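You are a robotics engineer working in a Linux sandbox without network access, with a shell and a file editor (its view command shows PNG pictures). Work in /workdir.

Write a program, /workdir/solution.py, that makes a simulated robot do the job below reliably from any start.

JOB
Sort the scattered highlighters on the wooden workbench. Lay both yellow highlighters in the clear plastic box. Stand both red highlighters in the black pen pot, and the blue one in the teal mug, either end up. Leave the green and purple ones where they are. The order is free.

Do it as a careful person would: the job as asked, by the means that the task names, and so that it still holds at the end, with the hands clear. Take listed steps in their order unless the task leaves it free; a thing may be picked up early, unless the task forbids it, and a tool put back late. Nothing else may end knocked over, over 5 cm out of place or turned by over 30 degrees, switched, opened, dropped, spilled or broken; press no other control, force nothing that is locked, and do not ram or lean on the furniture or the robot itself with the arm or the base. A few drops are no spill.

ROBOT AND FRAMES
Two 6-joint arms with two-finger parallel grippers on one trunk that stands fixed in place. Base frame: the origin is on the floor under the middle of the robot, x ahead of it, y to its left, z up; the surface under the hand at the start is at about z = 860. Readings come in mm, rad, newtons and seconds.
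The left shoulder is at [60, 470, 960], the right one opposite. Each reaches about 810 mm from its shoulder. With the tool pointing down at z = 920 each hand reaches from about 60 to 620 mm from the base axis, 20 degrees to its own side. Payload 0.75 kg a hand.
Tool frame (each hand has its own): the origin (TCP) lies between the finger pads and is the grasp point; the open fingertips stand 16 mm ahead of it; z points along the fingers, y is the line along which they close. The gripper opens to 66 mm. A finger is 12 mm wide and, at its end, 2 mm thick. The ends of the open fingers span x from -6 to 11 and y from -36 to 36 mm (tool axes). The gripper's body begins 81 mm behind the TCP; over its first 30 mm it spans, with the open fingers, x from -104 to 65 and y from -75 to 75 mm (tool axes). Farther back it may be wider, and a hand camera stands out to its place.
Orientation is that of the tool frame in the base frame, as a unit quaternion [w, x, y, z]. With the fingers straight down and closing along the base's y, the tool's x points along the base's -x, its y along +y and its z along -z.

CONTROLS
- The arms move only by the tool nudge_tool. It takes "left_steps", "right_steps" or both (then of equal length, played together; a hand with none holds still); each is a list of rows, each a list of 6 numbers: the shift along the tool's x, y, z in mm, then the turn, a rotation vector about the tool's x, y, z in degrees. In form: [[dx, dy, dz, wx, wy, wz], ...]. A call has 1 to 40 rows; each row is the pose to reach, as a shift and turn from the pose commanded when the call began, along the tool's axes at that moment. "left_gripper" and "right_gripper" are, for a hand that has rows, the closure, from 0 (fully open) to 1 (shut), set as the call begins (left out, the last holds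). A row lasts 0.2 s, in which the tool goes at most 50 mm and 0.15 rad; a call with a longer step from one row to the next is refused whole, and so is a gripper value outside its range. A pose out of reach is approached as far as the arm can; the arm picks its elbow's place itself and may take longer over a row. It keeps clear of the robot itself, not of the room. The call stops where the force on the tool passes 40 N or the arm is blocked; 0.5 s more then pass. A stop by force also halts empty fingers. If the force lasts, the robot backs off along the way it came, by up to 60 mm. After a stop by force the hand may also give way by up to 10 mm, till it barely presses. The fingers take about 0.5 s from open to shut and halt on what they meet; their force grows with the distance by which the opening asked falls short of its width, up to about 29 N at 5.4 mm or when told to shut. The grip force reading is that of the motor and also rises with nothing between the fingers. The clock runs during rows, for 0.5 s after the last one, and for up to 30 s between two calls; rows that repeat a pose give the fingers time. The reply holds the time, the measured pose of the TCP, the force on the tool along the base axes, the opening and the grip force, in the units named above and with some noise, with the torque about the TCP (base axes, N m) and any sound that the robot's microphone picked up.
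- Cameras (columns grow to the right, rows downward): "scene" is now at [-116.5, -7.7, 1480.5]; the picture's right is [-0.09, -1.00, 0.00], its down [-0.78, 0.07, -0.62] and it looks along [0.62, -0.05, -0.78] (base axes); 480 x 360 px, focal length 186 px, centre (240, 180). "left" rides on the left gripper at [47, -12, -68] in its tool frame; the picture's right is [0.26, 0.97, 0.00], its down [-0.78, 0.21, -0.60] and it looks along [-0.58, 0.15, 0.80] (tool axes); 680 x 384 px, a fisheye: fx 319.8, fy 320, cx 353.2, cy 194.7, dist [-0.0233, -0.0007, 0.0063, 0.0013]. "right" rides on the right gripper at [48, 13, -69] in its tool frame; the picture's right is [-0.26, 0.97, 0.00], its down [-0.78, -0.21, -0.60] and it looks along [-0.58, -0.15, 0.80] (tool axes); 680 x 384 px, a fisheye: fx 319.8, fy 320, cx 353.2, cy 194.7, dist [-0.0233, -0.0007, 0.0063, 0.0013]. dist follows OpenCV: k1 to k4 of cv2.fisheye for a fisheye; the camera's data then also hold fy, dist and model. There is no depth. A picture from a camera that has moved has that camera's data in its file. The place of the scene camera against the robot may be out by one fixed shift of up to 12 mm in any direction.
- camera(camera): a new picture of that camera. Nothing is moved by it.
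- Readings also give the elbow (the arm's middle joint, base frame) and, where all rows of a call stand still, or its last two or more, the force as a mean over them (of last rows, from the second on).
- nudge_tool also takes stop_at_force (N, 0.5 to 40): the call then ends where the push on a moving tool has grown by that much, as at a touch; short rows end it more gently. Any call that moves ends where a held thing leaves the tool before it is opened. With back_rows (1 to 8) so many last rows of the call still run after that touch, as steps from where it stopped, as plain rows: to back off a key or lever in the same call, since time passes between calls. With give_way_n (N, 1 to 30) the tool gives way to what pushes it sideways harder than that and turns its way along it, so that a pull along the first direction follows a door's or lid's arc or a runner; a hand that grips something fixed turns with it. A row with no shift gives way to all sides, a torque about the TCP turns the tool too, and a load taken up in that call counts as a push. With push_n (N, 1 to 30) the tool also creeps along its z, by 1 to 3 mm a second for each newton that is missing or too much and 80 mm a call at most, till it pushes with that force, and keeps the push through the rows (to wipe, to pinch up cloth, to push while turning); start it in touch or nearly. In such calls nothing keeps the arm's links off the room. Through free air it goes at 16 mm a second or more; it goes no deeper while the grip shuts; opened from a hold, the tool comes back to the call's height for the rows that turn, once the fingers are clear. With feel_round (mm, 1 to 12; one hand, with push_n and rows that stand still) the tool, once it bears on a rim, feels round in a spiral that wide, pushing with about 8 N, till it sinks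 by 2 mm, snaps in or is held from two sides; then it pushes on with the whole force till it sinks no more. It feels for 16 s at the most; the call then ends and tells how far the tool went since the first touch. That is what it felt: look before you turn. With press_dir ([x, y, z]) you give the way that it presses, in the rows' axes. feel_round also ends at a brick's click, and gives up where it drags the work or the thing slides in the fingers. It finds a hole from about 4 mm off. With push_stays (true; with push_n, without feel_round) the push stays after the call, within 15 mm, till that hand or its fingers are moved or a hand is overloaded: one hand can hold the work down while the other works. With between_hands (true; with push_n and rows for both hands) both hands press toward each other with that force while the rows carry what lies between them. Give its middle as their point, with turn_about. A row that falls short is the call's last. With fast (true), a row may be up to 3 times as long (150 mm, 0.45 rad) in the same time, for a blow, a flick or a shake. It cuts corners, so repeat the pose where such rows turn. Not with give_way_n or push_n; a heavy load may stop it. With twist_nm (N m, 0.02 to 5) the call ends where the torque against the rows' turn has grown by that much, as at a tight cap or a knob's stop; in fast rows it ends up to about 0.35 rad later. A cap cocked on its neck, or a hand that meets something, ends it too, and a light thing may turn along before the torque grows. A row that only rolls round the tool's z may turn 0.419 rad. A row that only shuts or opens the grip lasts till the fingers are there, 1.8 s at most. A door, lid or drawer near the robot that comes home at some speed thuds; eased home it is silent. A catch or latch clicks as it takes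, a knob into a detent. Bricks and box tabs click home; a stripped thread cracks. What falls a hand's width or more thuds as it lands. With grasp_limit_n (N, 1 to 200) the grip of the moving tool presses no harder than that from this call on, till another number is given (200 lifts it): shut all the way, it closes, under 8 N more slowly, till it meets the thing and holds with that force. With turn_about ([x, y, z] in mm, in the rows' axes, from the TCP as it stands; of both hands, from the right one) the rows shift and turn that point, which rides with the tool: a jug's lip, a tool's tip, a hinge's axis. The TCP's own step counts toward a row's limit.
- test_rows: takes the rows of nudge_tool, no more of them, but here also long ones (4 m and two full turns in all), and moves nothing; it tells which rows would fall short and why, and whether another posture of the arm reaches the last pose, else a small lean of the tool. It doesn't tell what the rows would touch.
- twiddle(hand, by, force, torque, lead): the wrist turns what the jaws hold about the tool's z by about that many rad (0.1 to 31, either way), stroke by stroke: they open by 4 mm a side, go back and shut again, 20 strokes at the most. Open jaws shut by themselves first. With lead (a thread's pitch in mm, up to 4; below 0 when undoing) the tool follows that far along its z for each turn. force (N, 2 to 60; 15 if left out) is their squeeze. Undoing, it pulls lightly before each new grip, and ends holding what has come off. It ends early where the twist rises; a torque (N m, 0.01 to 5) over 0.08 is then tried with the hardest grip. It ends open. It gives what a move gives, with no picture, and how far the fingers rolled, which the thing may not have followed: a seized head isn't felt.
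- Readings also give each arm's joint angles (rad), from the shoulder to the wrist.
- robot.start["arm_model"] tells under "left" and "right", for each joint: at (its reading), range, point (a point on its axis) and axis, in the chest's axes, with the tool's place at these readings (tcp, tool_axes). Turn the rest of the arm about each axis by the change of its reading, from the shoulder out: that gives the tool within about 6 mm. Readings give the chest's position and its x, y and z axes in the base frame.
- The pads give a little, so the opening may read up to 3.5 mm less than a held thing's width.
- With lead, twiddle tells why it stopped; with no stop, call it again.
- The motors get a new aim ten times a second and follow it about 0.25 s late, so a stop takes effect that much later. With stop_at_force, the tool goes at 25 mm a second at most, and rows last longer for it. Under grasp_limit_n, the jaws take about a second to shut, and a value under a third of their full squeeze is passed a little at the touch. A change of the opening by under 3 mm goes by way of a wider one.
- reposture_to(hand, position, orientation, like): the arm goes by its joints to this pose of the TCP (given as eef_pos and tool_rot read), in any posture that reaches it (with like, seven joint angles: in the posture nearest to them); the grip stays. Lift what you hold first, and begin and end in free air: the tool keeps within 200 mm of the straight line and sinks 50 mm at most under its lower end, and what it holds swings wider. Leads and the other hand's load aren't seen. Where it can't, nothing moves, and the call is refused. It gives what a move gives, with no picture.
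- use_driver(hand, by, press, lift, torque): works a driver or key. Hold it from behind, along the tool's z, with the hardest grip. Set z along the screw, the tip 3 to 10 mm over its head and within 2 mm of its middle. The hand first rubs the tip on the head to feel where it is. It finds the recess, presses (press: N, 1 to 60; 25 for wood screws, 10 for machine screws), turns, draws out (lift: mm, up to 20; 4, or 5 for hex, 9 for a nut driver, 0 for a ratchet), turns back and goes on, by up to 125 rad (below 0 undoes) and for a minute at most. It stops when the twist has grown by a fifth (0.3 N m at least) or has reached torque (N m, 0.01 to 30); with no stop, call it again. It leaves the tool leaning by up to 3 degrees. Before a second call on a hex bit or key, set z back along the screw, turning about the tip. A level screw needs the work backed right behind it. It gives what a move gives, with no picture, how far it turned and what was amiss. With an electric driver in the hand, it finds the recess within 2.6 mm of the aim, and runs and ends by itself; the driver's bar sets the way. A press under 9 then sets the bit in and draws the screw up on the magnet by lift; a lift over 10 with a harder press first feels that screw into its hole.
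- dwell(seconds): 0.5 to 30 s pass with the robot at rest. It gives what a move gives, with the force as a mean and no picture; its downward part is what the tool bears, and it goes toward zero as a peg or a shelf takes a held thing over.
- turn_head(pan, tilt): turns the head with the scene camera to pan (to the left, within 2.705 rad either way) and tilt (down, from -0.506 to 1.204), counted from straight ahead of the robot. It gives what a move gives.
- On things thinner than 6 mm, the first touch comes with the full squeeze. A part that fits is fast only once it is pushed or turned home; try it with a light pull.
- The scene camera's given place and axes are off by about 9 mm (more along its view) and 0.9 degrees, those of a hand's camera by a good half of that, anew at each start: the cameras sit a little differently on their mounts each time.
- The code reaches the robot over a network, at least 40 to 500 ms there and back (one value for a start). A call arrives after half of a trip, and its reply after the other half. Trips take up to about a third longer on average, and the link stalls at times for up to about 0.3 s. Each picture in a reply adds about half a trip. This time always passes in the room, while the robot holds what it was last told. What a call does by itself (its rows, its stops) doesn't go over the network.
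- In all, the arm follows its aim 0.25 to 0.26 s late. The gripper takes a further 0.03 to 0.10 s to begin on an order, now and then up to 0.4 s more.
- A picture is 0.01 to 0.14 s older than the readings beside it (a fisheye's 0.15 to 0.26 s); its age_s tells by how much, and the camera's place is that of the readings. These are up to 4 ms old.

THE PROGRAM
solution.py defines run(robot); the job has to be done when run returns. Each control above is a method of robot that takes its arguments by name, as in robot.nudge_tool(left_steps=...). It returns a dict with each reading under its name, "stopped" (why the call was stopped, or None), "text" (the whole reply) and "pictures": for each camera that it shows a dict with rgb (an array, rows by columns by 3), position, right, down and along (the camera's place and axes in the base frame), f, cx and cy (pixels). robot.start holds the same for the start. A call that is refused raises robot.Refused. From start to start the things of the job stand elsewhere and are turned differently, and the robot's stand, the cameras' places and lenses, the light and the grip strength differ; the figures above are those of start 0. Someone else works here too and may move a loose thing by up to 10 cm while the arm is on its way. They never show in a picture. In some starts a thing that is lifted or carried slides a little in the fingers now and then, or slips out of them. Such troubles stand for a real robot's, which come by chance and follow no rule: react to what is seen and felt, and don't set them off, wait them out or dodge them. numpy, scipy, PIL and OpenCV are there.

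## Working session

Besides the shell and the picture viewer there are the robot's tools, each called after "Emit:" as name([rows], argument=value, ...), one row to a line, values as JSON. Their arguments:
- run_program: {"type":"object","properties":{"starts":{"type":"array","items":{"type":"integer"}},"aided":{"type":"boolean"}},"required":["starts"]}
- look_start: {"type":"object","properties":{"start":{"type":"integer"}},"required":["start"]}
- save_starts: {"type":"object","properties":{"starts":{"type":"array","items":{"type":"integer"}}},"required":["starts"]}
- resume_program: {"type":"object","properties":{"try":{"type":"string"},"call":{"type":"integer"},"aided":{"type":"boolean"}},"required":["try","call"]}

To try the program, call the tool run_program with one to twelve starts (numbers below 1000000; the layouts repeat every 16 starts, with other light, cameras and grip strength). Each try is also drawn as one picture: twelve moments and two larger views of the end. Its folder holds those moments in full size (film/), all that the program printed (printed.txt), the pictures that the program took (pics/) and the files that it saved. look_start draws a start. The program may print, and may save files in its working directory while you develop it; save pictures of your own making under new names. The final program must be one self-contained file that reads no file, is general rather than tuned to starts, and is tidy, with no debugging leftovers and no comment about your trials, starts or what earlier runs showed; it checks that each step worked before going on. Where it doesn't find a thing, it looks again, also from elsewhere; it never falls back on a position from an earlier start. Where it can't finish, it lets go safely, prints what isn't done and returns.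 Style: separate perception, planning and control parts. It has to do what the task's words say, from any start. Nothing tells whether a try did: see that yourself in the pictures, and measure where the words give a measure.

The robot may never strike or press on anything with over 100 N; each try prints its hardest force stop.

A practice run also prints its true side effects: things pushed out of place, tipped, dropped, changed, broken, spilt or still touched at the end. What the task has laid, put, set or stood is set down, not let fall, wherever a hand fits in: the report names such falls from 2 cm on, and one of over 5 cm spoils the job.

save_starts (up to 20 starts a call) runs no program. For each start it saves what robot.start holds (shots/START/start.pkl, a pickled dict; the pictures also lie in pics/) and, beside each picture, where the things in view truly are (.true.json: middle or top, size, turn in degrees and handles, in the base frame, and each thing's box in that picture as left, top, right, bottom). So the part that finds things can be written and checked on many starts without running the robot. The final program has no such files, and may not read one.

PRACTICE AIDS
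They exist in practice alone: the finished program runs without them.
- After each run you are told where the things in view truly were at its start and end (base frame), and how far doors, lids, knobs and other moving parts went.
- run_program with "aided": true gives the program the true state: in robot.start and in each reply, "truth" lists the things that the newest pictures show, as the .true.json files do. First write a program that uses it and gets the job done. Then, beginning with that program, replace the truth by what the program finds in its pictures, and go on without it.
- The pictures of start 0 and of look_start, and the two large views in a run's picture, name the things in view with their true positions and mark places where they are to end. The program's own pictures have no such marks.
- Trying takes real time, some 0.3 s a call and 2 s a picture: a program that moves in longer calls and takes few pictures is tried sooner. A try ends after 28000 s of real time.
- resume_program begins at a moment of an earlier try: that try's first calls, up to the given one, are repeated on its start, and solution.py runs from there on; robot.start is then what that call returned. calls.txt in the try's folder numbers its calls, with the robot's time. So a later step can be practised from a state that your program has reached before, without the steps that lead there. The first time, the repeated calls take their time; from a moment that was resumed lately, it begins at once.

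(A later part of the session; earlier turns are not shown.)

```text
right (400, 200, 930, -90, 30) 1.87 [-0.7 -0.1  0.4] [0.5 1.6 1.7] [-0.2 -0.2  0.1] [-0.1 -0.5 -0.3] [-0. 19.  4. -1.  4. -5.]
right (400, 200, 920, -90, 30) 1.88 [0.2 0.3 0. ] [-0.5  0.3 -0.7] [ 0.7 -1.  -0.6] [0.4 0.  1. ] [-1. 20.  3. -3.  3. -2.]
right (470, 80, 1080, 120, -40) 1.26 [-1.   0.1 -1.9] [ 0.1  0.3 -0.4] [-0.4 -0.2  0.3] [ 0.8 -0.1  0.2] [-0. 20.  7. -4.  1. -7.]
right (520, 60, 1040, 130, -55) 1.43 [-0.1  1.3 -0.5] [ 0.4  0.1 -2.2] [ 0.2 -0.8 -3.3] [ 0.3 -0.1  0.3] [ 0. 30.  5. -9.  4.  2.]
right (560, 30, 1040, 130, -55) 1.13 [-1.1  0.1  5.6] [ 1.2 -0.7 -0.1] [-1.3  1.  -2. ] [-0.1 -0.8 -2.4] [ 0. 25. 10. -5.  4.  2.]
right (500, 100, 1080, -30, 30) 0.98 [0.7 2.4 1.4] [ 0.1 -1.1 -1.1] [-0.6  0.4 -2.3] [ 0.4 -1.   2.5] [-0. 27.  7. -2.  2. -3.]
right (580, 100, 1080, -35, 55) 1.21 [-0.2  0.4 -3.2] [ 0.4 -0.8  0.2] [ 0.  -0.3  0.2] [-1.2  1.2  3.6] [ 2. 24. 10. -5.  0.  2.]

start 4: the program ran to its end; ended at 220 s after 128 calls; force stops 0; side effects: none; picture: runs/005_start4/film.png
truly, at the start (base frame, mm): highlighter middle [376.0, -66.0, 867.0], turned 5.0 degrees; plastic box middle [553.0, -45.0, 893.0], turned -91.0 degrees; highlighter middle [303.0, -76.0, 867.0], turned 5.0 degrees; highlighter middle [344.0, 124.0, 867.0], turned -5.0 degrees; pen pot middle [530.0, 226.0, 909.0], turned -109.0 degrees; highlighter middle [425.0, 114.0, 867.0], turned 5.0 degrees; highlighter middle [420.0, -226.0, 867.0], turned -10.0 degrees; mug middle [574.0, -370.0, 907.0], turned -164.0 degrees; highlighter cap middle [347.0, 180.0, 870.0], turned -5.0 degrees; highlighter cap middle [296.0, -21.0, 870.0], turned 5.0 degrees; highlighter cap middle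 [427.0, -171.0, 870.0], turned -10.0 degrees; highlighter cap middle [373.0, -10.0, 870.0], turned 5.0 degrees; highlighter cap middle [423.0, 170.0, 870.0], turned 5.0 degrees; highlighter middle [545.0, -58.0, 871.0], turned -103.0 degrees; highlighter cap middle [600.0, -68.0, 874.0], turned -103.0 degrees
truly, at the end (base frame, mm): highlighter middle [376.0, -66.0, 867.0], turned 5.0 degrees; plastic box middle [553.0, -45.0, 893.0], turned -91.0 degrees; highlighter middle [303.0, -76.0, 867.0], turned 5.0 degrees; highlighter middle [344.0, 124.0, 867.0], turned -5.0 degrees; pen pot middle [530.0, 226.0, 909.0], turned -109.0 degrees; highlighter middle [425.0, 114.0, 867.0], turned 5.0 degrees; highlighter middle [420.0, -226.0, 867.0], turned -10.0 degrees; mug middle [574.0, -370.0, 907.0], turned -164.0 degrees; highlighter cap middle [347.0, 180.0, 870.0], turned -5.0 degrees; highlighter cap middle [423.0, 170.0, 870.0], turned 5.0 degrees; highlighter cap middle [427.0, -171.0, 870.0], turned -10.0 degrees; highlighter cap middle [296.0, -21.0, 870.0], turned 5.0 degrees
left (400, 200, 960, -90, 30) 1.82 [-0.6 -1.1 -0.2] [-0.5  1.9 -2.1] [-0.1 -1.   0.8] [ 0.7 -0.8  0.3] [-1. 24.  4. -1. -4.  4.]
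left (400, 200, 900, -90, 30) 1.91 [ 0.2 -0.1  2. ] [ 0.4  0.6 -0.7] [ 0.3  1.1 -1.3] [ 0.8 -0.2  1.5] [ 2. 21.  4.  1. -5.  2.]
left (400, 200, 930, -90, 30) 1.87 [-2.5  0.1 -0.6] [ 0.9 -0.1  0.6] [-0.6  0.1  1. ] [-0.1 -1.  -1.3] [-3. 19.  6.  4. -3.  2.]
left (400, 200, 920, -90, 30) 1.88 [-0.7  0.7 -0.4] [-0.7  0.9 -1.5] [ 0.8 -1.2  1.3] [ 0.1 -0.2  1.4] [-2. 16.  9. -0. -4.  7.]
left (470, 80, 1080, 120, -40) 1.26 [ 0.2  1.9 -4. ] [ 0.8 -0.6  0.6] [ 0.  -0.1 -0.5] [-1.5 -0.3 -0.1] [-1. 19. 12.  3.  2.  1.]
left (520, 60, 1040, 130, -55) 1.43 [ 1.  -2.6  3.7] [-0.7  0.9 -4.1] [1.2 0.2 3.2] [ 0.4 -0.1  0.3] [ -2.  24.  -3.  12.   6. -12.]
left (560, 30, 1040, 130, -55) 1.13 [ 1.5 -0.4 -6.4] [ 0.3  0.2 -2.1] [-0.3  0.5 -1.1] [-0.8  0.9 -1.2] [ 1. 34.  9. -1.  0.  2.]
left (500, 100, 1080, -30, 30) 0.98 [-1.6  0.8  4.5] [ 0.4 -0.6  6. ] [ 0.1  1.2 -2.5] [-1.4 -0.5 -1.8] [-1. 23.  7. -1.  8.  1.]
left (580, 100, 1080, -35, 55) 1.21 [ 2.2  0.4 -2.9] [-0.9  1.5 -0.8] [-1.1 -0.   4.1] [ 0.4 -1.6  2.5] [ -1.  19.  11.   6.  -4. -10.]
right (400, 200, 960, -90, 30) 1.82 [0.8 1.  0.5] [1.2 0.5 0.3] [0.1 0.3 0.5] [-1.7 -0.6 -0.5] [ 2. 20.  6. -3.  1.  9.]
right (400, 200, 900, -90, 30) 1.91 [ 2.1 -0.3  1.9] [-1.1  1.1 -0.8] [-0.8 -1.2 -1.9] [ 0.   0.1 -0.3] [ 0. 22.  8.  1. -2. -0.]
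right (400, 200, 930, -90, 30) 1.87 [2.9 0.1 1.2] [-0.3  0.7  0.8] [-1.4 -1.  -0.4] [-0.3 -0.2  1.3] [-1. 21. -1. -7. 10.  3.]
right (400, 200, 920, -90, 30) 1.88 [1.3 1.  1.5] [ 0.8 -2.8 -2.1] [-1.5 -0.6 -1.6] [0.4 1.4 1.7] [ -3.  22.  -2. -10.   8.   1.]
right (470, 80, 1080, 120, -40) 1.26 [-2.7  0.3 -2.9] [-0.1  0.1  0.6] [ 0.6  0.6 -0.2] [-0.6 -1.2 -4.3] [-1. 20. 19. -6. -0. -3.]
right (520, 60, 1040, 130, -55) 1.43 [0.3 3.1 5.9] [ 2.4 -1.   0.7] [-1.4  0.4 -3.8] [-1.2 -0.8 -3.2] [-1. 26. 11.  6.  8. -5.]
right (560, 30, 1040, 130, -55) 1.13 [1.1 0.3 6.1] [-0.8 -1.1 -2.4] [ 0.5 -0.6  1.4] [ 0.6 -0.3  1.4] [-2. 17. 11. -5.  0.  8.]
right (500, 100, 1080, -30, 30) 0.98 [-0.1  2.8 -6.5] [-0.4 -1.   0.9] [ 0.5 -0.4  4.6] [-0.3  0.8 -1.5] [-1. 24.  5.  3.  2.  4.]
right (580, 100, 1080, -35, 55) 1.21 [ 0.1 -0.4 -5.4] [ 0.1 -0.8  0.5] [-0.8 -0.2  2.3] [-0.5  1.2  5.1] [-0. 18.  9. -0.  1. -1.]

start 7: the program ran to its end; ended at 162 s after 128 calls; force stops 0; side effects: none; picture: runs/005_start7/film.png
truly, at the start (base frame, mm): highlighter middle [376.0, -16.0, 867.0], turned 5.0 degrees; plastic box middle [523.0, -7.0, 893.0], turned -1.0 degrees; highlighter middle [303.0, -26.0, 867.0], turned 5.0 degrees; highlighter middle [344.0, 174.0, 867.0], turned -5.0 degrees; pen pot middle [525.0, 162.0, 909.0], turned 2.0 degrees; highlighter middle [425.0, 164.0, 867.0], turned 5.0 degrees; highlighter middle [420.0, -176.0, 867.0], turned -10.0 degrees; mug middle [542.0, -222.0, 907.0], turned 133.0 degrees; highlighter cap middle [296.0, 29.0, 870.0], turned 5.0 degrees; highlighter cap middle [373.0, 40.0, 870.0], turned 5.0 degrees; highlighter cap middle [427.0, -121.0, 870.0], turned -10.0 degrees; highlighter cap middle [347.0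, 230.0, 870.0], turned -5.0 degrees; highlighter cap middle [423.0, 220.0, 870.0], turned 5.0 degrees; highlighter middle [536.0, -15.0, 871.0], turned -13.0 degrees; highlighter cap middle [547.0, 40.0, 874.0], turned -13.0 degrees
truly, at the end (base frame, mm): highlighter middle [376.0, -16.0, 867.0], turned 5.0 degrees; plastic box middle [523.0, -7.0, 893.0], turned -1.0 degrees; highlighter middle [303.0, -26.0, 867.0], turned 5.0 degrees; highlighter middle [344.0, 174.0, 867.0], turned -5.0 degrees; pen pot middle [525.0, 162.0, 909.0], turned 2.0 degrees; highlighter middle [425.0, 164.0, 867.0], turned 5.0 degrees; highlighter middle [420.0, -176.0, 867.0], turned -10.0 degrees; mug middle [542.0, -222.0, 907.0], turned 133.0 degrees; highlighter cap middle [347.0, 230.0, 870.0], turned -5.0 degrees; highlighter cap middle [423.0, 220.0, 870.0], turned 5.0 degrees; highlighter cap middle [427.0, -121.0, 870.0], turned -10.0 degrees; highlighter cap middle [296.0, 29.0, 870.0], turned 5.0 degrees; highlighter cap middle [373.0, 40.0, 870.0], turned 5.0 degrees
left (400, 200, 960, -90, 30) 1.82 [ 3.3 -2.   3.1] [ 1.2 -0.4  0.4] [-0.7  0.2 -0.2] [-0.2  0.1  0.4] [ 2. 21.  3. -3.  0.  0.]
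left (400, 200, 900, -90, 30) 1.91 [-0.9 -0.  -0.1] [-1.1  0.9 -1.5] [-0.3 -0.  -0.1] [ 1.8 -0.1  0.7] [ 3. 21.  6. -4. -1. 11.]
left (400, 200, 930, -90, 30) 1.87 [-2.9  0.6 -1.7] [0.  0.2 1.1] [1.9 0.1 0.6] [-0.4 -1.2 -0.7] [-1. 18. 11.  1. -6.  3.]
left (400, 200, 920, -90, 30) 1.88 [0.1 0.8 1.8] [-0.2  0.2 -0.8] [-0.7  0.  -0.2] [ 1.1 -0.6 -0.2] [ 1. 19.  8. -0.  0.  3.]
left (470, 80, 1080, 120, -40) 1.27 [-0.9 -0.7 -1.8] [ 0.7 -0.7 -1.1] [ 0.4  1.2 -1.6] [-0.5  0.   1.6] [-1. 25.  4.  6.  9. -7.]
left (520, 60, 1040, 130, -55) 1.43 [0.8 2.  3.5] [-0.9 -0.5 -1. ] [-0.6 -0.7 -0.6] [ 0.6  0.8 -1.1] [ 2. 20. 14. -8.  1. 11.]
left (560, 30, 1040, 130, -55) 1.13 [ 0.   0.8 -1.2] [ 1.7 -0.3  1.7] [ 1.2 -0.1 -0.5] [-0.9 -0.5 -2.9] [ 3. 30.  3. -2.  7.  0.]
left (500, 100, 1080, -30, 30) 0.98 [-1.3 -1.6  0.6] [-1.6  0.5  1. ] [0.5 1.  1.7] [ 1.  -0.4  1.7] [ 1. 20.  6. -0.  2. -6.]
left (580, 100, 1080, -35, 55) 1.21 [-0.2 -1.3 -6.7] [ 0.4  0.2 -0.6] [ 0.7  1.7 -0.4] [-1.1 -1.6  1.7] [ 1. 27.  7. -9.  4.  5.]
right (400, 200, 960, -90, 30) 1.82 [0.9 1.7 2.6] [ 0.  -0.3  0.2] [ 0.4 -0.6 -1. ] [-1.6  0.4 -0.2] [ 2. 20.  5. -8.  3.  7.]
right (400, 200, 900, -90, 30) 1.91 [ 3.3 -0.5  0.9] [ 0.1 -0.3 -0.6] [-1.4  0.6  1.2] [1.7 0.1 0.5] [ -4.  18.   4.   6.  -6. -11.]
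right (400, 200, 930, -90, 30) 1.87 [-4.4 -1.7 -1.8] [0.5 1.4 1.3] [ 1.9 -0.5  0.7] [-0.4  0.4 -0. ] [-1. 16.  5. -1.  3. -1.]
right (400, 200, 920, -90, 30) 1.88 [-0.7  0.6 -1. ] [-0.2 -1.5  0. ] [0.5 1.5 0.3] [ 0.9 -1.3 -2.4] [ 1. 19.  9. -8. -8.  4.]
right (470, 80, 1080, 120, -40) 1.26 [-2.  -0.6 -4.2] [0.9 0.6 0.6] [0.5 1.5 1.7] [-0.2 -1.3 -0.3] [-1. 25.  3. -2.  5. -4.]
right (520, 60, 1040, 130, -55) 1.43 [-0.3 -1.   0.9] [ 0.3 -0.3 -0.9] [-0.8  0.7 -0.9] [ 0.1  0.2 -0.3] [ -1.  24.   9.   7.   2. -11.]
right (560, 30, 1040, 130, -55) 1.13 [-0.3 -1.7 -1.1] [0.3 0.4 1.2] [1.2 0.4 1.5] [-0.2  1.4  0.6] [-0. 26.  1. -2.  4. -0.]
right (500, 100, 1080, -30, 30) 0.98 [-0.6 -0.7 -5.3] [-1.   0.1  2.1] [ 1.3  0.5 -1.6] [0.2 1.3 1.1] [ 0. 33. -1.  1.  6.  1.]
right (580, 100, 1080, -35, 55) 1.21 [-1.7 -1.3 -0.7] [ 0.1 -0.8  2.6] [-0.1  0.3  0.6] [ 0.1 -0.4 -0.9] [ 1. 22. 13. -9.  1.  7.]

start 8: the program ran to its end; ended at 193 s after 128 calls; force stops 0; side effects: none; picture: runs/005_start8/film.png
truly, at the start (base frame, mm): highlighter middle [376.0, 84.0, 867.0], turned 5.0 degrees; plastic box middle [578.0, 40.0, 893.0], turned -172.0 degrees; highlighter middle [303.0, 74.0, 867.0], turned 5.0 degrees; highlighter middle [344.0, 274.0, 867.0], turned -5.0 degrees; pen pot middle [605.0, 308.0, 909.0], turned 132.0 degrees; highlighter middle [425.0, 264.0, 867.0], turned 5.0 degrees; highlighter middle [420.0, -76.0, 867.0], turned -10.0 degrees; mug middle [509.0, -174.0, 907.0], turned 73.0 degrees; highlighter cap middle [296.0, 129.0, 870.0], turned 5.0 degrees; highlighter cap middle [373.0, 140.0, 870.0], turned 5.0 degrees; highlighter cap middle [347.0, 330.0, 870.0], turned -5.0 degrees; highlighter cap middle [427.0, -21.0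, 870.0], turned -10.0 degrees; highlighter cap middle [423.0, 320.0, 870.0], turned 5.0 degrees; highlighter cap middle [562.0, -10.0, 874.0], turned 175.0 degrees; highlighter middle [564.0, 46.0, 871.0], turned 175.0 degrees
truly, at the end (base frame, mm): highlighter middle [376.0, 84.0, 867.0], turned 5.0 degrees; plastic box middle [578.0, 40.0, 893.0], turned -172.0 degrees; highlighter middle [303.0, 74.0, 867.0], turned 5.0 degrees; highlighter middle [344.0, 274.0, 867.0], turned -5.0 degrees; pen pot middle [605.0, 308.0, 909.0], turned 132.0 degrees; highlighter middle [425.0, 264.0, 867.0], turned 5.0 degrees; highlighter middle [420.0, -76.0, 867.0], turned -10.0 degrees; mug middle [509.0, -175.0, 907.0], turned 76.0 degrees; highlighter cap middle [347.0, 330.0, 870.0], turned -5.0 degrees; highlighter cap middle [423.0, 320.0, 870.0], turned 5.0 degrees; highlighter cap middle [296.0, 129.0, 870.0], turned 5.0 degrees; highlighter cap middle [373.0, 140.0, 870.0], turned 5.0 degrees
left (400, 200, 960, -90, 30) 1.82 [ 1.  -0.8 -1.7] [-0.3  0.9 -0.4] [0.5 0.6 1.8] [-0.2 -0.5 -0.9] [-3. 18. 11.  8. -7.  1.]
left (400, 200, 900, -90, 30) 1.91 [0.8 0.9 1.7] [-0.2 -0.3 -0.3] [-0.4 -0.3 -0.7] [-0.7 -0.1 -0.9] [ 0. 21.  9.  2.  1.  3.]
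left (400, 200, 930, -90, 30) 1.87 [ 0.7 -0.1 -0.3] [ 0.9 -0.9  1.9] [0.1 0.3 0.8] [-0.2 -0.5  0.5] [ 1. 18.  5. -3. -0.  8.]
left (400, 200, 920, -90, 30) 1.88 [ 0.3 -0.6 -0.2] [ 0.9  0.9 -1. ] [-1.4 -0.2 -1.6] [0.6 0.8 0.6] [-1. 23.  2.  9. -0. -2.]
left (470, 80, 1080, 120, -40) 1.26 [-2.   1.1 -1.5] [ 0.8 -0.4  1.3] [ 0.4 -0.5 -2. ] [-2.2 -1.  -0.6] [-2. 24.  8. -2.  6. -2.]
left (520, 60, 1040, 130, -55) 1.43 [0.1 3.2 3.6] [ 0.8 -0.7 -1. ] [-1.  -1.1 -3.7] [ 1.   0.4 -2.6] [-0. 26. 14.  7.  1. -4.]
left (560, 30, 1040, 130, -55) 1.13 [-0.3  0.6  4.1] [-0.4 -0.4  0.5] [ 0.3 -0.3  0.3] [ 0.8  0.2 -2.7] [ 1. 24. 14. -2. -2.  2.]
left (500, 100, 1080, -30, 30) 0.98 [ 1.  -0.4 -0.8] [ 0.5 -0.4 -0.8] [-0.8  0.1 -1.5] [-0.7  0.1 -0.9] [ 2. 33.  8. -6.  7.  3.]
left (580, 100, 1080, -35, 55) 1.21 [-0.4 -0.2  2.7] [-0.2  1.1 -0.3] [-0.6 -0.   2.7] [0.7 1.  3.2] [  1.  20.   7.  13.   7. -14.]
right (400, 200, 960, -90, 30) 1.82 [2.  1.2 1.9] [-0.1 -0.5 -1.1] [-1.4  0.7  0.5] [ 0.  -0.7 -0.3] [ 1. 20.  4. -5.  2.  3.]
right (400, 200, 900, -90, 30) 1.91 [-0.1  0.8  2.9] [-0.6 -0.1  0.1] [-0.7 -0.9 -0.9] [ 1.3 -0.6 -0.8] [ 1. 14.  8. -9. -1. -1.]
right (400, 200, 930, -90, 30) 1.87 [ 0.1  0.7 -2.1] [-0.1 -0.8 -0.6] [1.  0.8 1.3] [-0.5  1.   1.3] [ 1. 19.  4.  0. -0. -2.]
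right (400, 200, 920, -90, 30) 1.88 [-0.6 -1.1  0.3] [-0.5 -0.8 -1.9] [-0.4  1.2 -1. ] [0.3 0.2 1.4] [ 3. 18.  9. -4. -3.  5.]
right (470, 80, 1080, 120, -40) 1.27 [ 0.9 -0.9 -2.4] [ 1.2  0.3 -2.7] [-1.2 -0.4 -0.3] [ 0.6 -0.5 -0.1] [-0. 25. 11. -7. -0.  1.]
right (520, 60, 1040, 130, -55) 1.43 [0.7 0.1 7.6] [-0.1  0.1 -1.9] [-2.   0.5 -2.8] [ 0.6 -0.1 -0.8] [ 0. 23.  8. -5.  4.  1.]
right (560, 30, 1040, 130, -55) 1.13 [ 0.3 -0.3  1.2] [1.4 0.1 1.6] [-0.8 -0.4 -2.8] [1.  1.  0.3] [-1. 26.  7.  5. -7. -5.]
right (500, 100, 1080, -30, 30) 0.98 [-0.8 -0.8 -3.2] [0.3 0.8 1. ] [ 0.1 -1.4  0.9] [-1.2  1.2  1.1] [ 0. 25.  8.  5. -0. -2.]
right (580, 100, 1080, -35, 55) 1.21 [-0.4  1.3 -3.9] [ 0.8 -1.3 -0.9] [-0.5  0.2 -0.3] [ 0.1 -0.5  0.6] [ 0. 30.  9.  3.  5. -7.]

start 9: the program ran to its end; ended at 205 s after 128 calls; force stops 0; side effects: none; picture: runs/005_start9/film.png
truly, at the start (base frame, mm): highlighter middle [376.0, -16.0, 867.0], turned 5.0 degrees; plastic box middle [545.0, -79.0, 893.0], turned 0.0 degrees; highlighter middle [303.0, -26.0, 867.0], turned 5.0 degrees; highlighter middle [344.0, 174.0, 867.0], turned -5.0 degrees; pen pot middle [533.0, 256.0, 909.0], turned 81.0 degrees; highlighter middle [425.0, 164.0, 867.0], turned 5.0 degrees; highlighter middle [420.0, -176.0, 867.0], turned -10.0 degrees; mug middle [612.0, -295.0, 907.0], turned -116.0 degrees; highlighter cap middle [296.0, 29.0, 870.0], turned 5.0 degrees; highlighter cap middle [373.0, 40.0, 870.0], turned 5.0 degrees; highlighter cap middle [347.0, 230.0, 870.0], turned -5.0 degrees; highlighter cap middle [427.0, -121.0, 870.0], turned -10.0 degrees; highlighter cap middle [423.0, 220.0, 870.0], turned 5.0 degrees; highlighter middle [559.0, -86.0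, 871.0], turned -12.0 degrees; highlighter cap middle [567.0, -32.0, 874.0], turned -12.0 degrees
truly, at the end (base frame, mm): highlighter middle [376.0, -16.0, 867.0], turned 5.0 degrees; plastic box middle [545.0, -79.0, 893.0], turned 0.0 degrees; highlighter middle [303.0, -26.0, 867.0], turned 5.0 degrees; highlighter middle [344.0, 174.0, 867.0], turned -5.0 degrees; pen pot middle [533.0, 256.0, 909.0], turned 81.0 degrees; highlighter middle [425.0, 164.0, 867.0], turned 5.0 degrees; highlighter middle [420.0, -176.0, 867.0], turned -10.0 degrees; mug middle [612.0, -295.0, 907.0], turned -116.0 degrees; highlighter cap middle [347.0, 230.0, 870.0], turned -5.0 degrees; highlighter cap middle [423.0, 220.0, 870.0], turned 5.0 degrees; highlighter cap middle [427.0, -121.0, 870.0], turned -10.0 degrees; highlighter cap middle [296.0, 29.0, 870.0], turned 5.0 degrees; highlighter cap middle [373.0, 40.0, 870.0], turned 5.0 degrees
left (400, 200, 960, -90, 30) 1.82 [-1.   0.   1.7] [-0.3  1.1 -0.8] [-0.1 -0.2 -0.5] [-0.2  0.2  1.7] [ 3. 13. 12.  0. -4.  6.]
left (400, 200, 900, -90, 30) 1.91 [-2.1 -0.5 -3. ] [ 0.1 -0.4  1.6] [2.4 0.4 1.5] [-2.7  0.5 -3.2] [-3. 17. 14. 12. -3.  1.]
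left (400, 200, 930, -90, 30) 1.87 [ 2.6 -1.7  1.6] [-0.5  0.7  0.6] [-0.4  0.8 -1.3] [ 0.3 -0.5  0.3] [-0. 21.  6.  6.  1. -7.]
left (400, 200, 920, -90, 30) 1.88 [ 0.5 -1.1  1.1] [-0.1  0.8 -1. ] [-0.6 -1.6  0.6] [ 0.9  0.9 -0.7] [ 0. 23.  5. -1. -2.  4.]
left (470, 80, 1080, 120, -40) 1.26 [-1.5  1.6 -2.6] [-0.1 -0.9  1.5] [ 1.   0.3 -0.9] [-0.2  0.2 -0.9] [ 2. 22. 13. -4. -1.  1.]
left (520, 60, 1040, 130, -55) 1.43 [ 0.7 -0.9  3.4] [-0.1  0.5 -2.8] [0.5 0.1 0.1] [ 0.5  0.1 -0.8] [  4.  26.  10. -12.  -5.  12.]
left (560, 30, 1040, 130, -55) 1.13 [-0.7  0.2  2.4] [ 0.7 -0.5  0.1] [-0.6  0.1 -5.9] [ 0.2 -0.2  0.8] [ 3. 32. -0. -3. 12.  6.]
left (500, 100, 1080, -30, 30) 0.98 [-0.9 -1.1  0.5] [-0.4  1.9  3.4] [ 0.1 -0.6  0.7] [ 0.7 -0.4 -1.4] [ 2. 20. 15. -1. -7.  5.]
left (580, 100, 1080, -35, 55) 1.21 [ 0.5 -2.6 -2.6] [-0.4 -0.4 -0.9] [-0.7  0.8  1.8] [-0.1  1.3  1.5] [-1. 21. 11.  5. -1. -4.]
right (400, 200, 960, -90, 30) 1.82 [ 2.2  1.9 -0.3] [-0.6 -0.6  0.4] [-1.1 -0.2  0.4] [0.3 0.  1.4] [ 1. 16.  8. -5. -1.  2.]
right (400, 200, 900, -90, 30) 1.91 [ 0.  -1.4  1.6] [ 0.1 -0.5 -1.5] [-0.2  1.1 -1.8] [-0.2 -0.5 -0.2] [-3. 19. 11.  0.  1. -8.]
right (400, 200, 930, -90, 30) 1.87 [ 0.3 -1.6 -1.4] [0.  1.1 1.7] [0.9 1.5 1.3] [ 1.  -1.3 -1.4] [-4. 22.  4. -5.  0.  0.]
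right (400, 200, 920, -90, 30) 1.88 [-1.2  1.7  2.6] [-0.1  0.1 -0.9] [-0.9 -0.7 -0.8] [0.1 1.3 0.2] [ 3. 20.  4. -5.  2.  1.]
right (470, 80, 1080, 120, -40) 1.26 [-0.6 -1.5 -2.6] [1.  0.5 0.2] [0.4 0.4 1.4] [-0.9  1.3 -0.6] [ 3. 23.  4. -2.  2.  1.]
right (520, 60, 1040, 130, -55) 1.43 [ 0.2 -0.2  0.4] [-0.5 -1.  -2.5] [ 0.6 -0.6 -1. ] [-0.1  0.9  1.2] [ 2. 24.  7. -5.  1. 10.]
right (560, 30, 1040, 130, -55) 1.13 [-0.1 -1.8 -0.7] [-0.1  0.8  1. ] [0.4 0.8 0.8] [ 1.5 -1.1 -3.1] [-1. 26. 10. -2. -5. -1.]
right (500, 100, 1080, -30, 30) 0.98 [-1.4  1.1 -2.3] [ 0.5 -0.6  1.2] [-0.5  0.7 -5.8] [-0.9 -0.8  5.2] [ 1. 28.  9.  4.  6. -2.]
right (580, 100, 1080, -35, 55) 1.21 [ 1.1  1.  -0.9] [-0.4  0.1 -1.3] [-0.5 -1.  -0.5] [ 0.2 -0.5  2.5] [  2.  29.   9. -10.   5.   2.]

start 11: the program ran to its end; ended at 226 s after 128 calls; force stops 0; side effects: none; picture: runs/005_start11/film.png
truly, at the start (base frame, mm): highlighter middle [376.0, -16.0, 867.0], turned 5.0 degrees; plastic box middle [532.0, 12.0, 893.0], turned 96.0 degrees; highlighter middle [303.0, -26.0, 867.0], turned 5.0 degrees; highlighter middle [344.0, 174.0, 867.0], turned -5.0 degrees; pen pot middle [557.0, 172.0, 909.0], turned -143.0 degrees; highlighter middle [425.0, 164.0, 867.0], turned 5.0 degrees; highlighter middle [420.0, -176.0, 867.0], turned -10.0 degrees; mug middle [725.0, -169.0, 907.0], turned 6.0 degrees; highlighter cap middle [296.0, 29.0, 870.0], turned 5.0 degrees; highlighter cap middle [373.0, 40.0, 870.0], turned 5.0 degrees; highlighter cap middle [347.0, 230.0, 870.0], turned -5.0 degrees; highlighter cap middle [427.0, -121.0, 870.0], turned -10.0 degrees; highlighter cap middle [423.0, 220.0, 870.0], turned 5.0 degrees; highlighter cap middle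 [483.0, 30.0, 874.0], turned 83.0 degrees; highlighter middle [538.0, 26.0, 871.0], turned 83.0 degrees
truly, at the end (base frame, mm): highlighter middle [376.0, -16.0, 867.0], turned 5.0 degrees; plastic box middle [532.0, 12.0, 893.0], turned 96.0 degrees; highlighter middle [303.0, -26.0, 867.0], turned 5.0 degrees; highlighter middle [344.0, 174.0, 867.0], turned -5.0 degrees; pen pot middle [557.0, 172.0, 909.0], turned -143.0 degrees; highlighter middle [425.0, 164.0, 867.0], turned 5.0 degrees; highlighter middle [420.0, -176.0, 867.0], turned -10.0 degrees; mug middle [725.0, -169.0, 907.0], turned 6.0 degrees; highlighter cap middle [347.0, 230.0, 870.0], turned -5.0 degrees; highlighter cap middle [423.0, 220.0, 870.0], turned 5.0 degrees; highlighter cap middle [427.0, -121.0, 870.0], turned -10.0 degrees; highlighter cap middle [296.0, 29.0, 870.0], turned 5.0 degrees; highlighter cap middle [373.0, 40.0, 870.0], turned 5.0 degrees
left (400, 200, 960, -90, 30) 1.82 [ 0.2 -0.8  1.3] [-0.5  0.7 -1. ] [-0.7  0.5  0. ] [-0.3 -1.4 -0.3] [-3. 21.  8.  2.  2. -6.]
left (400, 200, 900, -90, 30) 1.91 [1.3 0.8 0.7] [-0.8 -0.5 -0.4] [-0.1 -0.2  0. ] [0.5 0.3 0.4] [-1. 20.  6.  3.  2. -6.]
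left (400, 200, 930, -90, 30) 1.87 [-0.3  0.3 -1. ] [0.8 1.  0.4] [-0.3 -1.4  0.8] [ 0.1  0.6 -1.1] [-1. 21.  7.  5.  0. -1.]
left (400, 200, 920, -90, 30) 1.88 [ 1.  -0.7  1.8] [-0.3 -0.  -0.5] [-0.2  1.9 -0.8] [ 1.3 -2.1  0.9] [ 0. 20.  7. -3. -8.  6.]
left (470, 80, 1080, 120, -40) 1.26 [-1.9  2.1 -4.6] [ 0.7 -1.6  1.6] [-0.1  0.  -1.4] [-0.3  0.6  0.9] [-3. 21. 10. 10.  1. -9.]
left (520, 60, 1040, 130, -55) 1.43 [0.9 0.6 1.7] [ 0.1 -0.4 -1.2] [ 0.1  0.1 -0.7] [ 0.7 -0.1  1. ] [ -1.  25.  -1.  13.  10. -10.]
left (560, 30, 1040, 130, -55) 1.13 [-0.9  1.  -1.9] [ 0.6  0.2 -0.1] [ 0.  -1.4  0.5] [-0.2  0.2 -1.6] [-0. 26.  9.  1.  2.  0.]
left (500, 100, 1080, -30, 30) 0.98 [-0.3 -0.9 -0.9] [-0.8  0.2  1.1] [1.1 0.4 0.4] [-1.2 -0.1  1.3] [-3. 21. 11.  5.  1. -3.]
left (580, 100, 1080, -35, 55) 1.21 [ 1.4 -0.9 -2.8] [1.5 1.2 0.7] [-1.4 -1.  -0.2] [ 0.3  1.5 -0.1] [ 2. 27.  8. -9.  1.  9.]
right (400, 200, 960, -90, 30) 1.82 [ 1.1 -0.3  2.5] [-0.9 -0.7 -1.1] [ 1.1  0.7 -0.1] [-0.4 -1.1  1.4] [-1. 17.  5. -8.  3.  6.]
right (400, 200, 900, -90, 30) 1.91 [ 1.4  0.2 -0.3] [-1.2  0.1 -1. ] [0.  0.9 0.8] [-0.2 -1.5 -0.4] [ -1.  19.   4. -11.   3.   2.]
right (400, 200, 930, -90, 30) 1.87 [-0.1 -0.7 -1.5] [-0.6  1.   1.4] [0.7 0.4 0.6] [-0.4 -0.2 -0.6] [ 0. 20.  5. -9.  2.  5.]
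right (400, 200, 920, -90, 30) 1.88 [0.7 0.4 0.9] [-0.7  0.3 -0.3] [ 0.7 -0.8 -1.4] [-1.2  0.6  0.5] [ 1. 20.  7. -5.  1. -1.]
right (470, 80, 1080, 120, -40) 1.27 [-0.9 -0.1 -1.8] [ 0.9  0.8 -0.1] [ 1.5  0.  -0.4] [-0.3  0.7 -0.1] [-1. 28.  3.  3. -0. -3.]
right (520, 60, 1040, 130, -55) 1.43 [-0.7  0.5  2.5] [ 0.  -0.2 -0.1] [-0.8 -0.9 -1.9] [ 0.1 -0.1  0.4] [  2.  23.   4. -18.   6.  19.]
right (560, 30, 1040, 130, -55) 1.13 [-0.4 -0.7 -1.4] [ 0.8  0.  -0.4] [-0.9  0.1 -2.2] [-0.9  0.9 -0.6] [ 1. 26.  9. -3. 10.  2.]
right (500, 100, 1080, -30, 30) 0.98 [2.2 0.9 1.5] [-0.6 -0.6 -1. ] [-1.3  1.5  1. ] [ 0.9 -0.3  2.1] [ 1. 25.  5. -2.  1.  3.]
right (580, 100, 1080, -35, 55) 1.21 [ 1.   0.6 -3. ] [ 0.2 -0.5  0.5] [-0.6 -0.7 -0.7] [-0.7  0.6  0. ] [ 2. 28.  5. -9.  4.  5.]

start 12: the program ran to its end; ended at 173 s after 128 calls; force stops 0; side effects: none; picture: runs/005_start12/film.png
truly, at the start (base frame, mm): highlighter middle [376.0, -66.0, 867.0], turned 5.0 degrees; plastic box middle [556.0, -53.0, 893.0], turned 89.0 degrees; highlighter middle [303.0, -76.0, 867.0], turned 5.0 degrees; highlighter middle [344.0, 124.0, 867.0], turned -5.0 degrees; pen pot middle [582.0, 83.0, 909.0], turned 148.0 degrees; highlighter middle [425.0, 114.0, 867.0], turned 5.0 degrees; highlighter middle [420.0, -226.0, 867.0], turned -10.0 degrees; mug middle [523.0, -278.0, 907.0], turned -80.0 degrees; highlighter cap middle [347.0, 180.0, 870.0], turned -5.0 degrees; highlighter cap middle [296.0, -21.0, 870.0], turned 5.0 degrees; highlighter cap middle [427.0, -171.0, 870.0], turned -10.0 degrees; highlighter cap middle [373.0, -10.0, 870.0], turned 5.0 degrees; highlighter cap middle [423.0, 170.0, 870.0], turned 5.0 degrees; highlighter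 cap middle [509.0, -30.0, 874.0], turned 77.0 degrees; highlighter middle [564.0, -40.0, 871.0], turned 77.0 degrees
truly, at the end (base frame, mm): highlighter middle [376.0, -66.0, 867.0], turned 5.0 degrees; plastic box middle [556.0, -53.0, 893.0], turned 89.0 degrees; highlighter middle [303.0, -76.0, 867.0], turned 5.0 degrees; highlighter middle [344.0, 124.0, 867.0], turned -5.0 degrees; pen pot middle [582.0, 83.0, 909.0], turned 148.0 degrees; highlighter middle [425.0, 114.0, 867.0], turned 5.0 degrees; highlighter middle [420.0, -226.0, 867.0], turned -10.0 degrees; mug middle [523.0, -278.0, 907.0], turned -80.0 degrees; highlighter cap middle [347.0, 180.0, 870.0], turned -5.0 degrees; highlighter cap middle [423.0, 170.0, 870.0], turned 5.0 degrees; highlighter cap middle [427.0, -171.0, 870.0], turned -10.0 degrees; highlighter cap middle [296.0, -21.0, 870.0], turned 5.0 degrees
left (400, 200, 960, -90, 30) 1.82 [-0.3  0.3  1.2] [-0.   1.6 -2.5] [-0.6 -1.4 -0.1] [0.7 0.4 2.5] [ 2. 19.  6.  2.  3.  8.]
left (400, 200, 900, -90, 30) 1.91 [0.8 0.7 1.3] [-1.7 -1.8 -1.1] [0.4 0.4 0.1] [-0.8  1.2 -1.1] [ 1. 18. 10.  4.  1.  0.]
left (400, 200, 930, -90, 30) 1.87 [ 0.3 -2.6 -0.1] [-0.4  1.2  0.2] [ 0.7 -0.8  0. ] [ 1.9  0.2 -0.3] [-1. 26. -2.  7.  1.  0.]
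left (400, 200, 920, -90, 30) 1.88 [ 0.2 -0.8  0.7] [-0.5  0.9 -1. ] [-1.3 -0.4  0.4] [1.1 1.2 0.8] [ 4. 23.  2. -3.  4.  3.]
left (470, 80, 1080, 120, -40) 1.26 [-1.1 -0.3 -1.3] [ 1.3 -1.7  1.9] [-0.6  2.5 -5.7] [-0.7 -0.4  2.3] [ 2. 21. 13. -3. -2.  7.]
left (520, 60, 1040, 130, -55) 1.43 [ 1.7 -0.9  2.1] [-0.8 -1.6 -2.3] [-0.2  0.7 -0.8] [-0.4 -0.   0.6] [-0. 27.  5.  1.  2.  2.]
left (560, 30, 1040, 130, -55) 1.13 [-0.3  0.6 -0.4] [0.7 0.9 0.7] [-0.6 -1.  -0.2] [ 0.   0.4 -3.8] [ 2. 27. 15. -8. -4. 10.]
left (500, 100, 1080, -30, 30) 0.98 [-0.3  0.6  4.2] [-0.3  0.6  0.3] [0.5 1.  0.6] [-0.3 -1.2  0.5] [-0. 21.  9. -0.  2. -4.]
left (580, 100, 1080, -35, 55) 1.21 [-1.2 -0.5 -3.4] [ 0.6  0.6 -1.9] [0.8 0.7 2.1] [-0.6 -0.8  0.3] [-1. 23. 14.  4.  0. -3.]
right (400, 200, 960, -90, 30) 1.82 [3.4 0.8 1.5] [-0.8  0.6  0.2] [-0.6 -2.5  0.1] [0.2 1.  0.3] [-2. 16. 11. -3. -4. -2.]
right (400, 200, 900, -90, 30) 1.91 [-0.4  0.9  1.6] [-0.1 -0.7 -2.2] [ 1.1  1.1 -1.4] [-0.  -1.7 -0.3] [-3. 22. 10. -2. -6. -9.]
right (400, 200, 930, -90, 30) 1.87 [-2.2 -0.9 -1.1] [0.5 1.  2.5] [ 0.9  1.4 -0.2] [-1.   0.8 -0.7] [ 3. 22.  8. -2. -2.  2.]
right (400, 200, 920, -90, 30) 1.88 [ 2.6 -0.4  2.1] [0.3 0.9 0.7] [-2.1 -0.9 -1.2] [ 0.8  0.8 -0.1] [ 3. 22.  3. -4. -2.  4.]
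right (470, 80, 1080, 120, -40) 1.26 [-1.5 -2.9 -2.2] [0.8 0.5 1.4] [-1.4  0.8 -3.6] [ 2.7 -0.5 -1.9] [-2. 30.  6. -2.  7. -6.]
right (520, 60, 1040, 130, -55) 1.43 [-0.9  0.4  7.1] [-0.7 -0.1 -2.5] [ 1.8 -1.1  0.1] [-0.4  1.8  1.1] [-0. 24.  3.  0.  3. -3.]
right (560, 30, 1040, 130, -55) 1.13 [-1.3 -1.7 -1.1] [ 0.4 -0.3 -0.3] [-1.7  2.3  0. ] [ 1.3 -1.  -1. ] [-0. 21. 12.  5.  2. -2.]
right (500, 100, 1080, -30, 30) 0.98 [ 1.5  0.3 -4.3] [-0.2  1.1  0. ] [ 0.9 -0.7  1.5] [-0.5  0.7  1.4] [-0. 31.  1.  3.  3.  3.]
right (580, 100, 1080, -35, 55) 1.21 [ 0.  -0.5 -3.7] [-0.2 -0.9 -1.2] [0.3 0.8 2. ] [-0.4  0.6  1.8] [ 0. 30.  7.  3. -3.  0.]

start 13: the program ran to its end; ended at 163 s after 128 calls; force stops 0; side effects: none; picture: runs/005_start13/film.png
truly, at the start (base frame, mm): highlighter middle [376.0, -16.0, 867.0], turned 5.0 degrees; plastic box middle [562.0, -11.0, 893.0], turned -97.0 degrees; highlighter middle [303.0, -26.0, 867.0], turned 5.0 degrees; highlighter middle [344.0, 174.0, 867.0], turned -5.0 degrees; pen pot middle [664.0, 178.0, 909.0], turned -83.0 degrees; highlighter middle [425.0, 164.0, 867.0], turned 5.0 degrees; highlighter middle [420.0, -176.0, 867.0], turned -10.0 degrees; mug middle [665.0, -257.0, 907.0], turned 74.0 degrees; highlighter cap middle [296.0, 29.0, 870.0], turned 5.0 degrees; highlighter cap middle [373.0, 40.0, 870.0], turned 5.0 degrees; highlighter cap middle [347.0, 230.0, 870.0], turned -5.0 degrees; highlighter cap middle [423.0, 220.0, 870.0], turned 5.0 degrees; highlighter cap middle [427.0, -121.0, 870.0], turned -10.0 degrees; highlighter middle [553.0, -24.0, 871.0], turned -109.0 degrees
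truly, at the end (base frame, mm): highlighter middle [376.0, -16.0, 867.0], turned 5.0 degrees; plastic box middle [562.0, -11.0, 893.0], turned -97.0 degrees; highlighter middle [303.0, -26.0, 867.0], turned 5.0 degrees; highlighter middle [344.0, 174.0, 867.0], turned -5.0 degrees; pen pot middle [664.0, 178.0, 909.0], turned -83.0 degrees; highlighter middle [425.0, 164.0, 867.0], turned 5.0 degrees; highlighter middle [420.0, -176.0, 867.0], turned -10.0 degrees; mug middle [665.0, -257.0, 907.0], turned 74.0 degrees; highlighter cap middle [347.0, 230.0, 870.0], turned -5.0 degrees; highlighter cap middle [423.0, 220.0, 870.0], turned 5.0 degrees; highlighter cap middle [427.0, -121.0, 870.0], turned -10.0 degrees; highlighter cap middle [296.0, 29.0, 870.0], turned 5.0 degrees; highlighter cap middle [373.0, 40.0, 870.0], turned 5.0 degrees
left (400, 200, 960, -90, 30) 1.82 [ 0.2 -0.3 -0.6] [-0.4 -0.2  0.6] [ 0.7 -0.1  2. ] [ 1.1  1.  -0.6] [ 1. 19.  1.  9.  3. -1.]
left (400, 200, 900, -90, 30) 1.91 [-1.7 -0.9  0.6] [ 1.1  0.2 -1. ] [-1.3  0.5 -1.1] [0.8 0.1 0.3] [ 0. 18.  9.  0. -4. -1.]
left (400, 200, 930, -90, 30) 1.87 [-0.3  1.  -0.8] [ 0.3 -0.3  0. ] [-0.6 -0.4 -0.1] [-0.1 -0.6  2. ] [-1. 16.  7.  4.  1. -3.]
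left (400, 200, 920, -90, 30) 1.88 [ 0.8 -0.6 -0.4] [-0.8  1.1 -1.6] [-0.4 -1.3  0.1] [ 1.1  1.8 -0.5] [ 3. 24.  6. -1.  4. 11.]
left (470, 80, 1080, 120, -40) 1.26 [-0.  -0.5  0.7] [ 0.1 -1.3 -1.3] [ 0.1  1.1 -2.5] [ 0.5 -0.3  1.2] [ 2. 27.  6.  2. -2.  3.]
left (520, 60, 1040, 130, -55) 1.43 [-1.6 -0.6  3.8] [-0.3  0.3 -0.6] [ 0.5  1.2 -0.1] [ 0.6 -1.3  1.2] [ 1. 22.  3.  1.  3. -1.]
left (560, 30, 1040, 130, -55) 1.13 [-0.2  1.4 -1.7] [-0.2 -0.2  0.4] [0.5 0.3 0.1] [ 0.6  0.6 -5.2] [ 4. 24. 16. -2. -5.  2.]
left (500, 100, 1080, -30, 30) 0.98 [-1.6 -0.8  1. ] [-0.7 -1.   0.8] [1.2 2.2 3.6] [ 1.1 -0.6 -3. ] [ 3. 26.  6.  1.  3.  1.]
left (580, 100, 1080, -35, 55) 1.21 [-0.4 -1.5 -5.4] [0.3 1.  1. ] [0.1 0.1 2.5] [-2.4  0.5 -3.1] [ 2. 27. 13. -8. 12. 10.]
right (400, 200, 960, -90, 30) 1.82 [ 0.2  1.2 -0.5] [0.2 0.4 0.3] [ 0.  -0.1  0.3] [ 0.2 -0.3 -0. ] [-2. 23.  4.  0.  0. -2.]
right (400, 200, 900, -90, 30) 1.91 [-0.6 -1.7  0.2] [-0.1  1.3  0.2] [ 0.8  0.  -0.7] [-0.6  0.8  0.2] [ 0. 22.  5. -3. -1. -3.]
right (400, 200, 930, -90, 30) 1.87 [-1.2 -0.7 -1.9] [-0.1 -0.5  0.3] [1.6 0.3 2. ] [-2.2 -0.7 -0.1] [-2. 16. 12. -2.  2. -6.]
right (400, 200, 920, -90, 30) 1.88 [1.6 0.3 1.1] [-0.8  0.5  0.3] [-0.2 -0.5 -1.5] [1.7 0.9 0.6] [-1. 21.  4. -2.  0. -5.]
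right (470, 80, 1080, 120, -40) 1.26 [-1.9 -0.4 -0.8] [0.2 0.8 0.1] [0.3 0.9 0.6] [-0.   0.5 -1.6] [ 2. 24.  4. -0.  2. -1.]
right (520, 60, 1040, 130, -55) 1.43 [ 0.1 -2.4  3. ] [-0.2  0.7 -1.3] [ 0.9  0.5 -1.2] [-1.   1.2 -2.5] [ 1. 27.  5.  3.  4. -3.]
right (560, 30, 1040, 130, -55) 1.13 [ 0.4 -1.2  2.5] [-0.1  0.4  0.7] [-0.3 -0.6 -1.4] [0.6 0.2 0.4] [-0. 22.  7.  3.  1.  3.]
right (500, 100, 1080, -30, 30) 0.98 [ 0.7 -0.  -3.1] [-0.6 -0.   0.2] [-0.6  1.6 -1.4] [ 1.4 -1.7  2.6] [-0. 25.  7. -1. -1.  4.]
right (580, 100, 1080, -35, 55) 1.21 [-1.5  0.4 -6.7] [ 0.2 -0.3  1.4] [ 0.5 -0.8  0.3] [ 0.  -0.2  3.7] [-0. 23. 13. -3.  0. -6.]

start 14: the program ran to its end; ended at 199 s after 128 calls; force stops 0; side effects: none; picture: runs/005_start14/film.png
truly, at the start (base frame, mm): highlighter middle [376.0, -66.0, 867.0], turned 5.0 degrees; plastic box middle [564.0, -79.0, 893.0], turned -92.0 degrees; highlighter middle [303.0, -76.0, 867.0], turned 5.0 degrees; highlighter middle [344.0, 124.0, 867.0], turned -5.0 degrees; pen pot middle [538.0, 192.0, 909.0], turned -180.0 degrees; highlighter middle [425.0, 114.0, 867.0], turned 5.0 degrees; highlighter middle [420.0, -226.0, 867.0], turned -10.0 degrees; mug middle [551.0, -316.0, 907.0], turned -83.0 degrees; highlighter cap middle [296.0, -21.0, 870.0], turned 5.0 degrees; highlighter cap middle [347.0, 180.0, 870.0], turned -5.0 degrees; highlighter cap middle [373.0, -10.0, 870.0], turned 5.0 degrees; highlighter cap middle [423.0, 170.0, 870.0], turned 5.0 degrees; highlighter cap middle [427.0, -171.0, 870.0], turned -10.0 degrees; highlighter middle [556.0, -92.0, 871.0], turned -104.0 degrees; highlighter cap middle [611.0, -103.0, 874.0], turned -104.0 degrees
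truly, at the end (base frame, mm): highlighter middle [376.0, -66.0, 867.0], turned 5.0 degrees; plastic box middle [564.0, -79.0, 893.0], turned -92.0 degrees; highlighter middle [303.0, -76.0, 867.0], turned 5.0 degrees; highlighter middle [344.0, 124.0, 867.0], turned -5.0 degrees; pen pot middle [538.0, 192.0, 909.0], turned -180.0 degrees; highlighter middle [425.0, 114.0, 867.0], turned 5.0 degrees; highlighter middle [420.0, -226.0, 867.0], turned -10.0 degrees; mug middle [551.0, -316.0, 907.0], turned -83.0 degrees; highlighter cap middle [347.0, 180.0, 870.0], turned -5.0 degrees; highlighter cap middle [423.0, 170.0, 870.0], turned 5.0 degrees; highlighter cap middle [427.0, -171.0, 870.0], turned -10.0 degrees; highlighter cap middle [296.0, -21.0, 870.0], turned 5.0 degrees
left (400, 200, 960, -90, 30) 1.82 [ 0.4 -1.1 -1.3] [1.4 0.5 0.4] [-1.1 -0.7  1. ] [0.5 1.  1.2] [ 0. 19.  5.  8. -2. -1.]
left (400, 200, 900, -90, 30) 1.91 [-0.5 -0.6  2. ] [-0.6  0.2 -1.3] [-1.1 -0.8 -0.8] [ 1.2 -0.3  1.1] [-4. 19. -0. 11.  6. -7.]
left (400, 200, 930, -90, 30) 1.87 [ 1.   0.3 -2.9] [0.7 0.7 1.4] [-1.5 -0.4  1.2] [0.3 0.3 0.4] [ 2. 18.  4.  0.  4. -6.]
left (400, 200, 920, -90, 30) 1.88 [-0.5  0.6 -0.2] [-0.4 -0.1 -0.6] [-0.7 -0.6 -0.4] [ 0.5 -0.4  0.3] [-0. 17. 10. -3. -3.  8.]
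left (470, 80, 1080, 120, -40) 1.27 [-0.1  1.5 -3.2] [ 0.5 -2.2  0.3] [ 0.4  0.6 -3.9] [-0.2 -0.9  2.1] [-1. 27.  6. -1.  1.  6.]
left (520, 60, 1040, 130, -55) 1.43 [-1.4  0.5  2.5] [1.5 0.2 0.9] [-0.4  0.  -2.1] [ 0.6  1.3 -1.7] [ 1. 25.  9.  2.  4. -0.]
left (560, 30, 1040, 130, -55) 1.13 [-0.8  1.4  1.9] [ 0.7 -0.5 -0.6] [-0.5 -0.3 -1.1] [-0.2 -0.6  0. ] [  3.  23.  11. -11.   6.  13.]
left (500, 100, 1080, -30, 30) 0.98 [ 2.  -0.8 -0.5] [-0.3 -0.3 -1. ] [-0.9 -0.8  3.9] [ 0.4  0.7 -2. ] [-1. 27.  6.  0.  4.  6.]
left (580, 100, 1080, -35, 55) 1.21 [-0.8  0.4 -5.6] [1.1 0.6 2.2] [-0.7 -0.7 -2.3] [0.4 0.7 5.1] [  2.  25.  11. -10.  -1.  11.]
right (400, 200, 960, -90, 30) 1.82 [ 0.4 -0.1  1.5] [-2.  -1.6 -2. ] [ 0.6 -0.8 -0.3] [-0.8  1.8  0.4] [ 1. 17. 12. -0. -2. -2.]
right (400, 200, 900, -90, 30) 1.91 [ 2.4 -0.5 -1.1] [-0.7 -0.2 -0.9] [-0.   1.1  1.2] [-0.4  0.6  1. ] [ 2. 18. 12.  4. -9. -2.]
right (400, 200, 930, -90, 30) 1.87 [ 0.1 -2.  -1.8] [1.  1.  1.3] [-0.3 -0.3 -0.3] [-0.5 -0.7  0.2] [-2. 20.  8. -3. -0.  2.]
right (400, 200, 920, -90, 30) 1.88 [-0.6  0.3  1.3] [-0.3 -0.4 -1.6] [ 0.9 -0.5  1.1] [0.3 1.1 0.6] [ 0. 18.  7. -6. -1. -1.]
right (470, 80, 1080, 120, -40) 1.26 [-1.9 -0.8 -5.6] [0.5 0.9 1.6] [0.8 0.8 2.1] [-0.   0.2 -2.2] [ 3. 23. 10. -8. -3.  5.]
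right (520, 60, 1040, 130, -55) 1.43 [-1.2 -0.1  2.5] [ 0.9 -0.6 -0.5] [-0.1  0.6 -0.6] [ 0.1 -0.4 -2. ] [ 2. 22. 11. -2. -0.  8.]
right (560, 30, 1040, 130, -55) 1.13 [ 0.2 -2.2  1. ] [-0.4  1.2 -0.6] [ 0.4  0.5 -0.1] [ 0.2  0.6 -0.6] [ 1. 23. 12.  3. -3. -8.]
right (500, 100, 1080, -30, 30) 0.98 [ 0.1 -0.8 -0.2] [-0.7  0.4 -0.2] [-0.2 -0.3  0.2] [ 1.3 -0.6  1.1] [-2. 25.  5.  4.  6. -1.]
right (580, 100, 1080, -35, 55) 1.21 [-0.1  1.  -2. ] [-0.3  0.6 -0.7] [-0.  -0.8 -0.5] [ 0.2 -0.5  1.9] [-1. 26.  7.  3.  4. -4.]

start 15: the program ran to its end; ended at 161 s after 128 calls; force stops 0; side effects: none; picture: runs/005_start15/film.png
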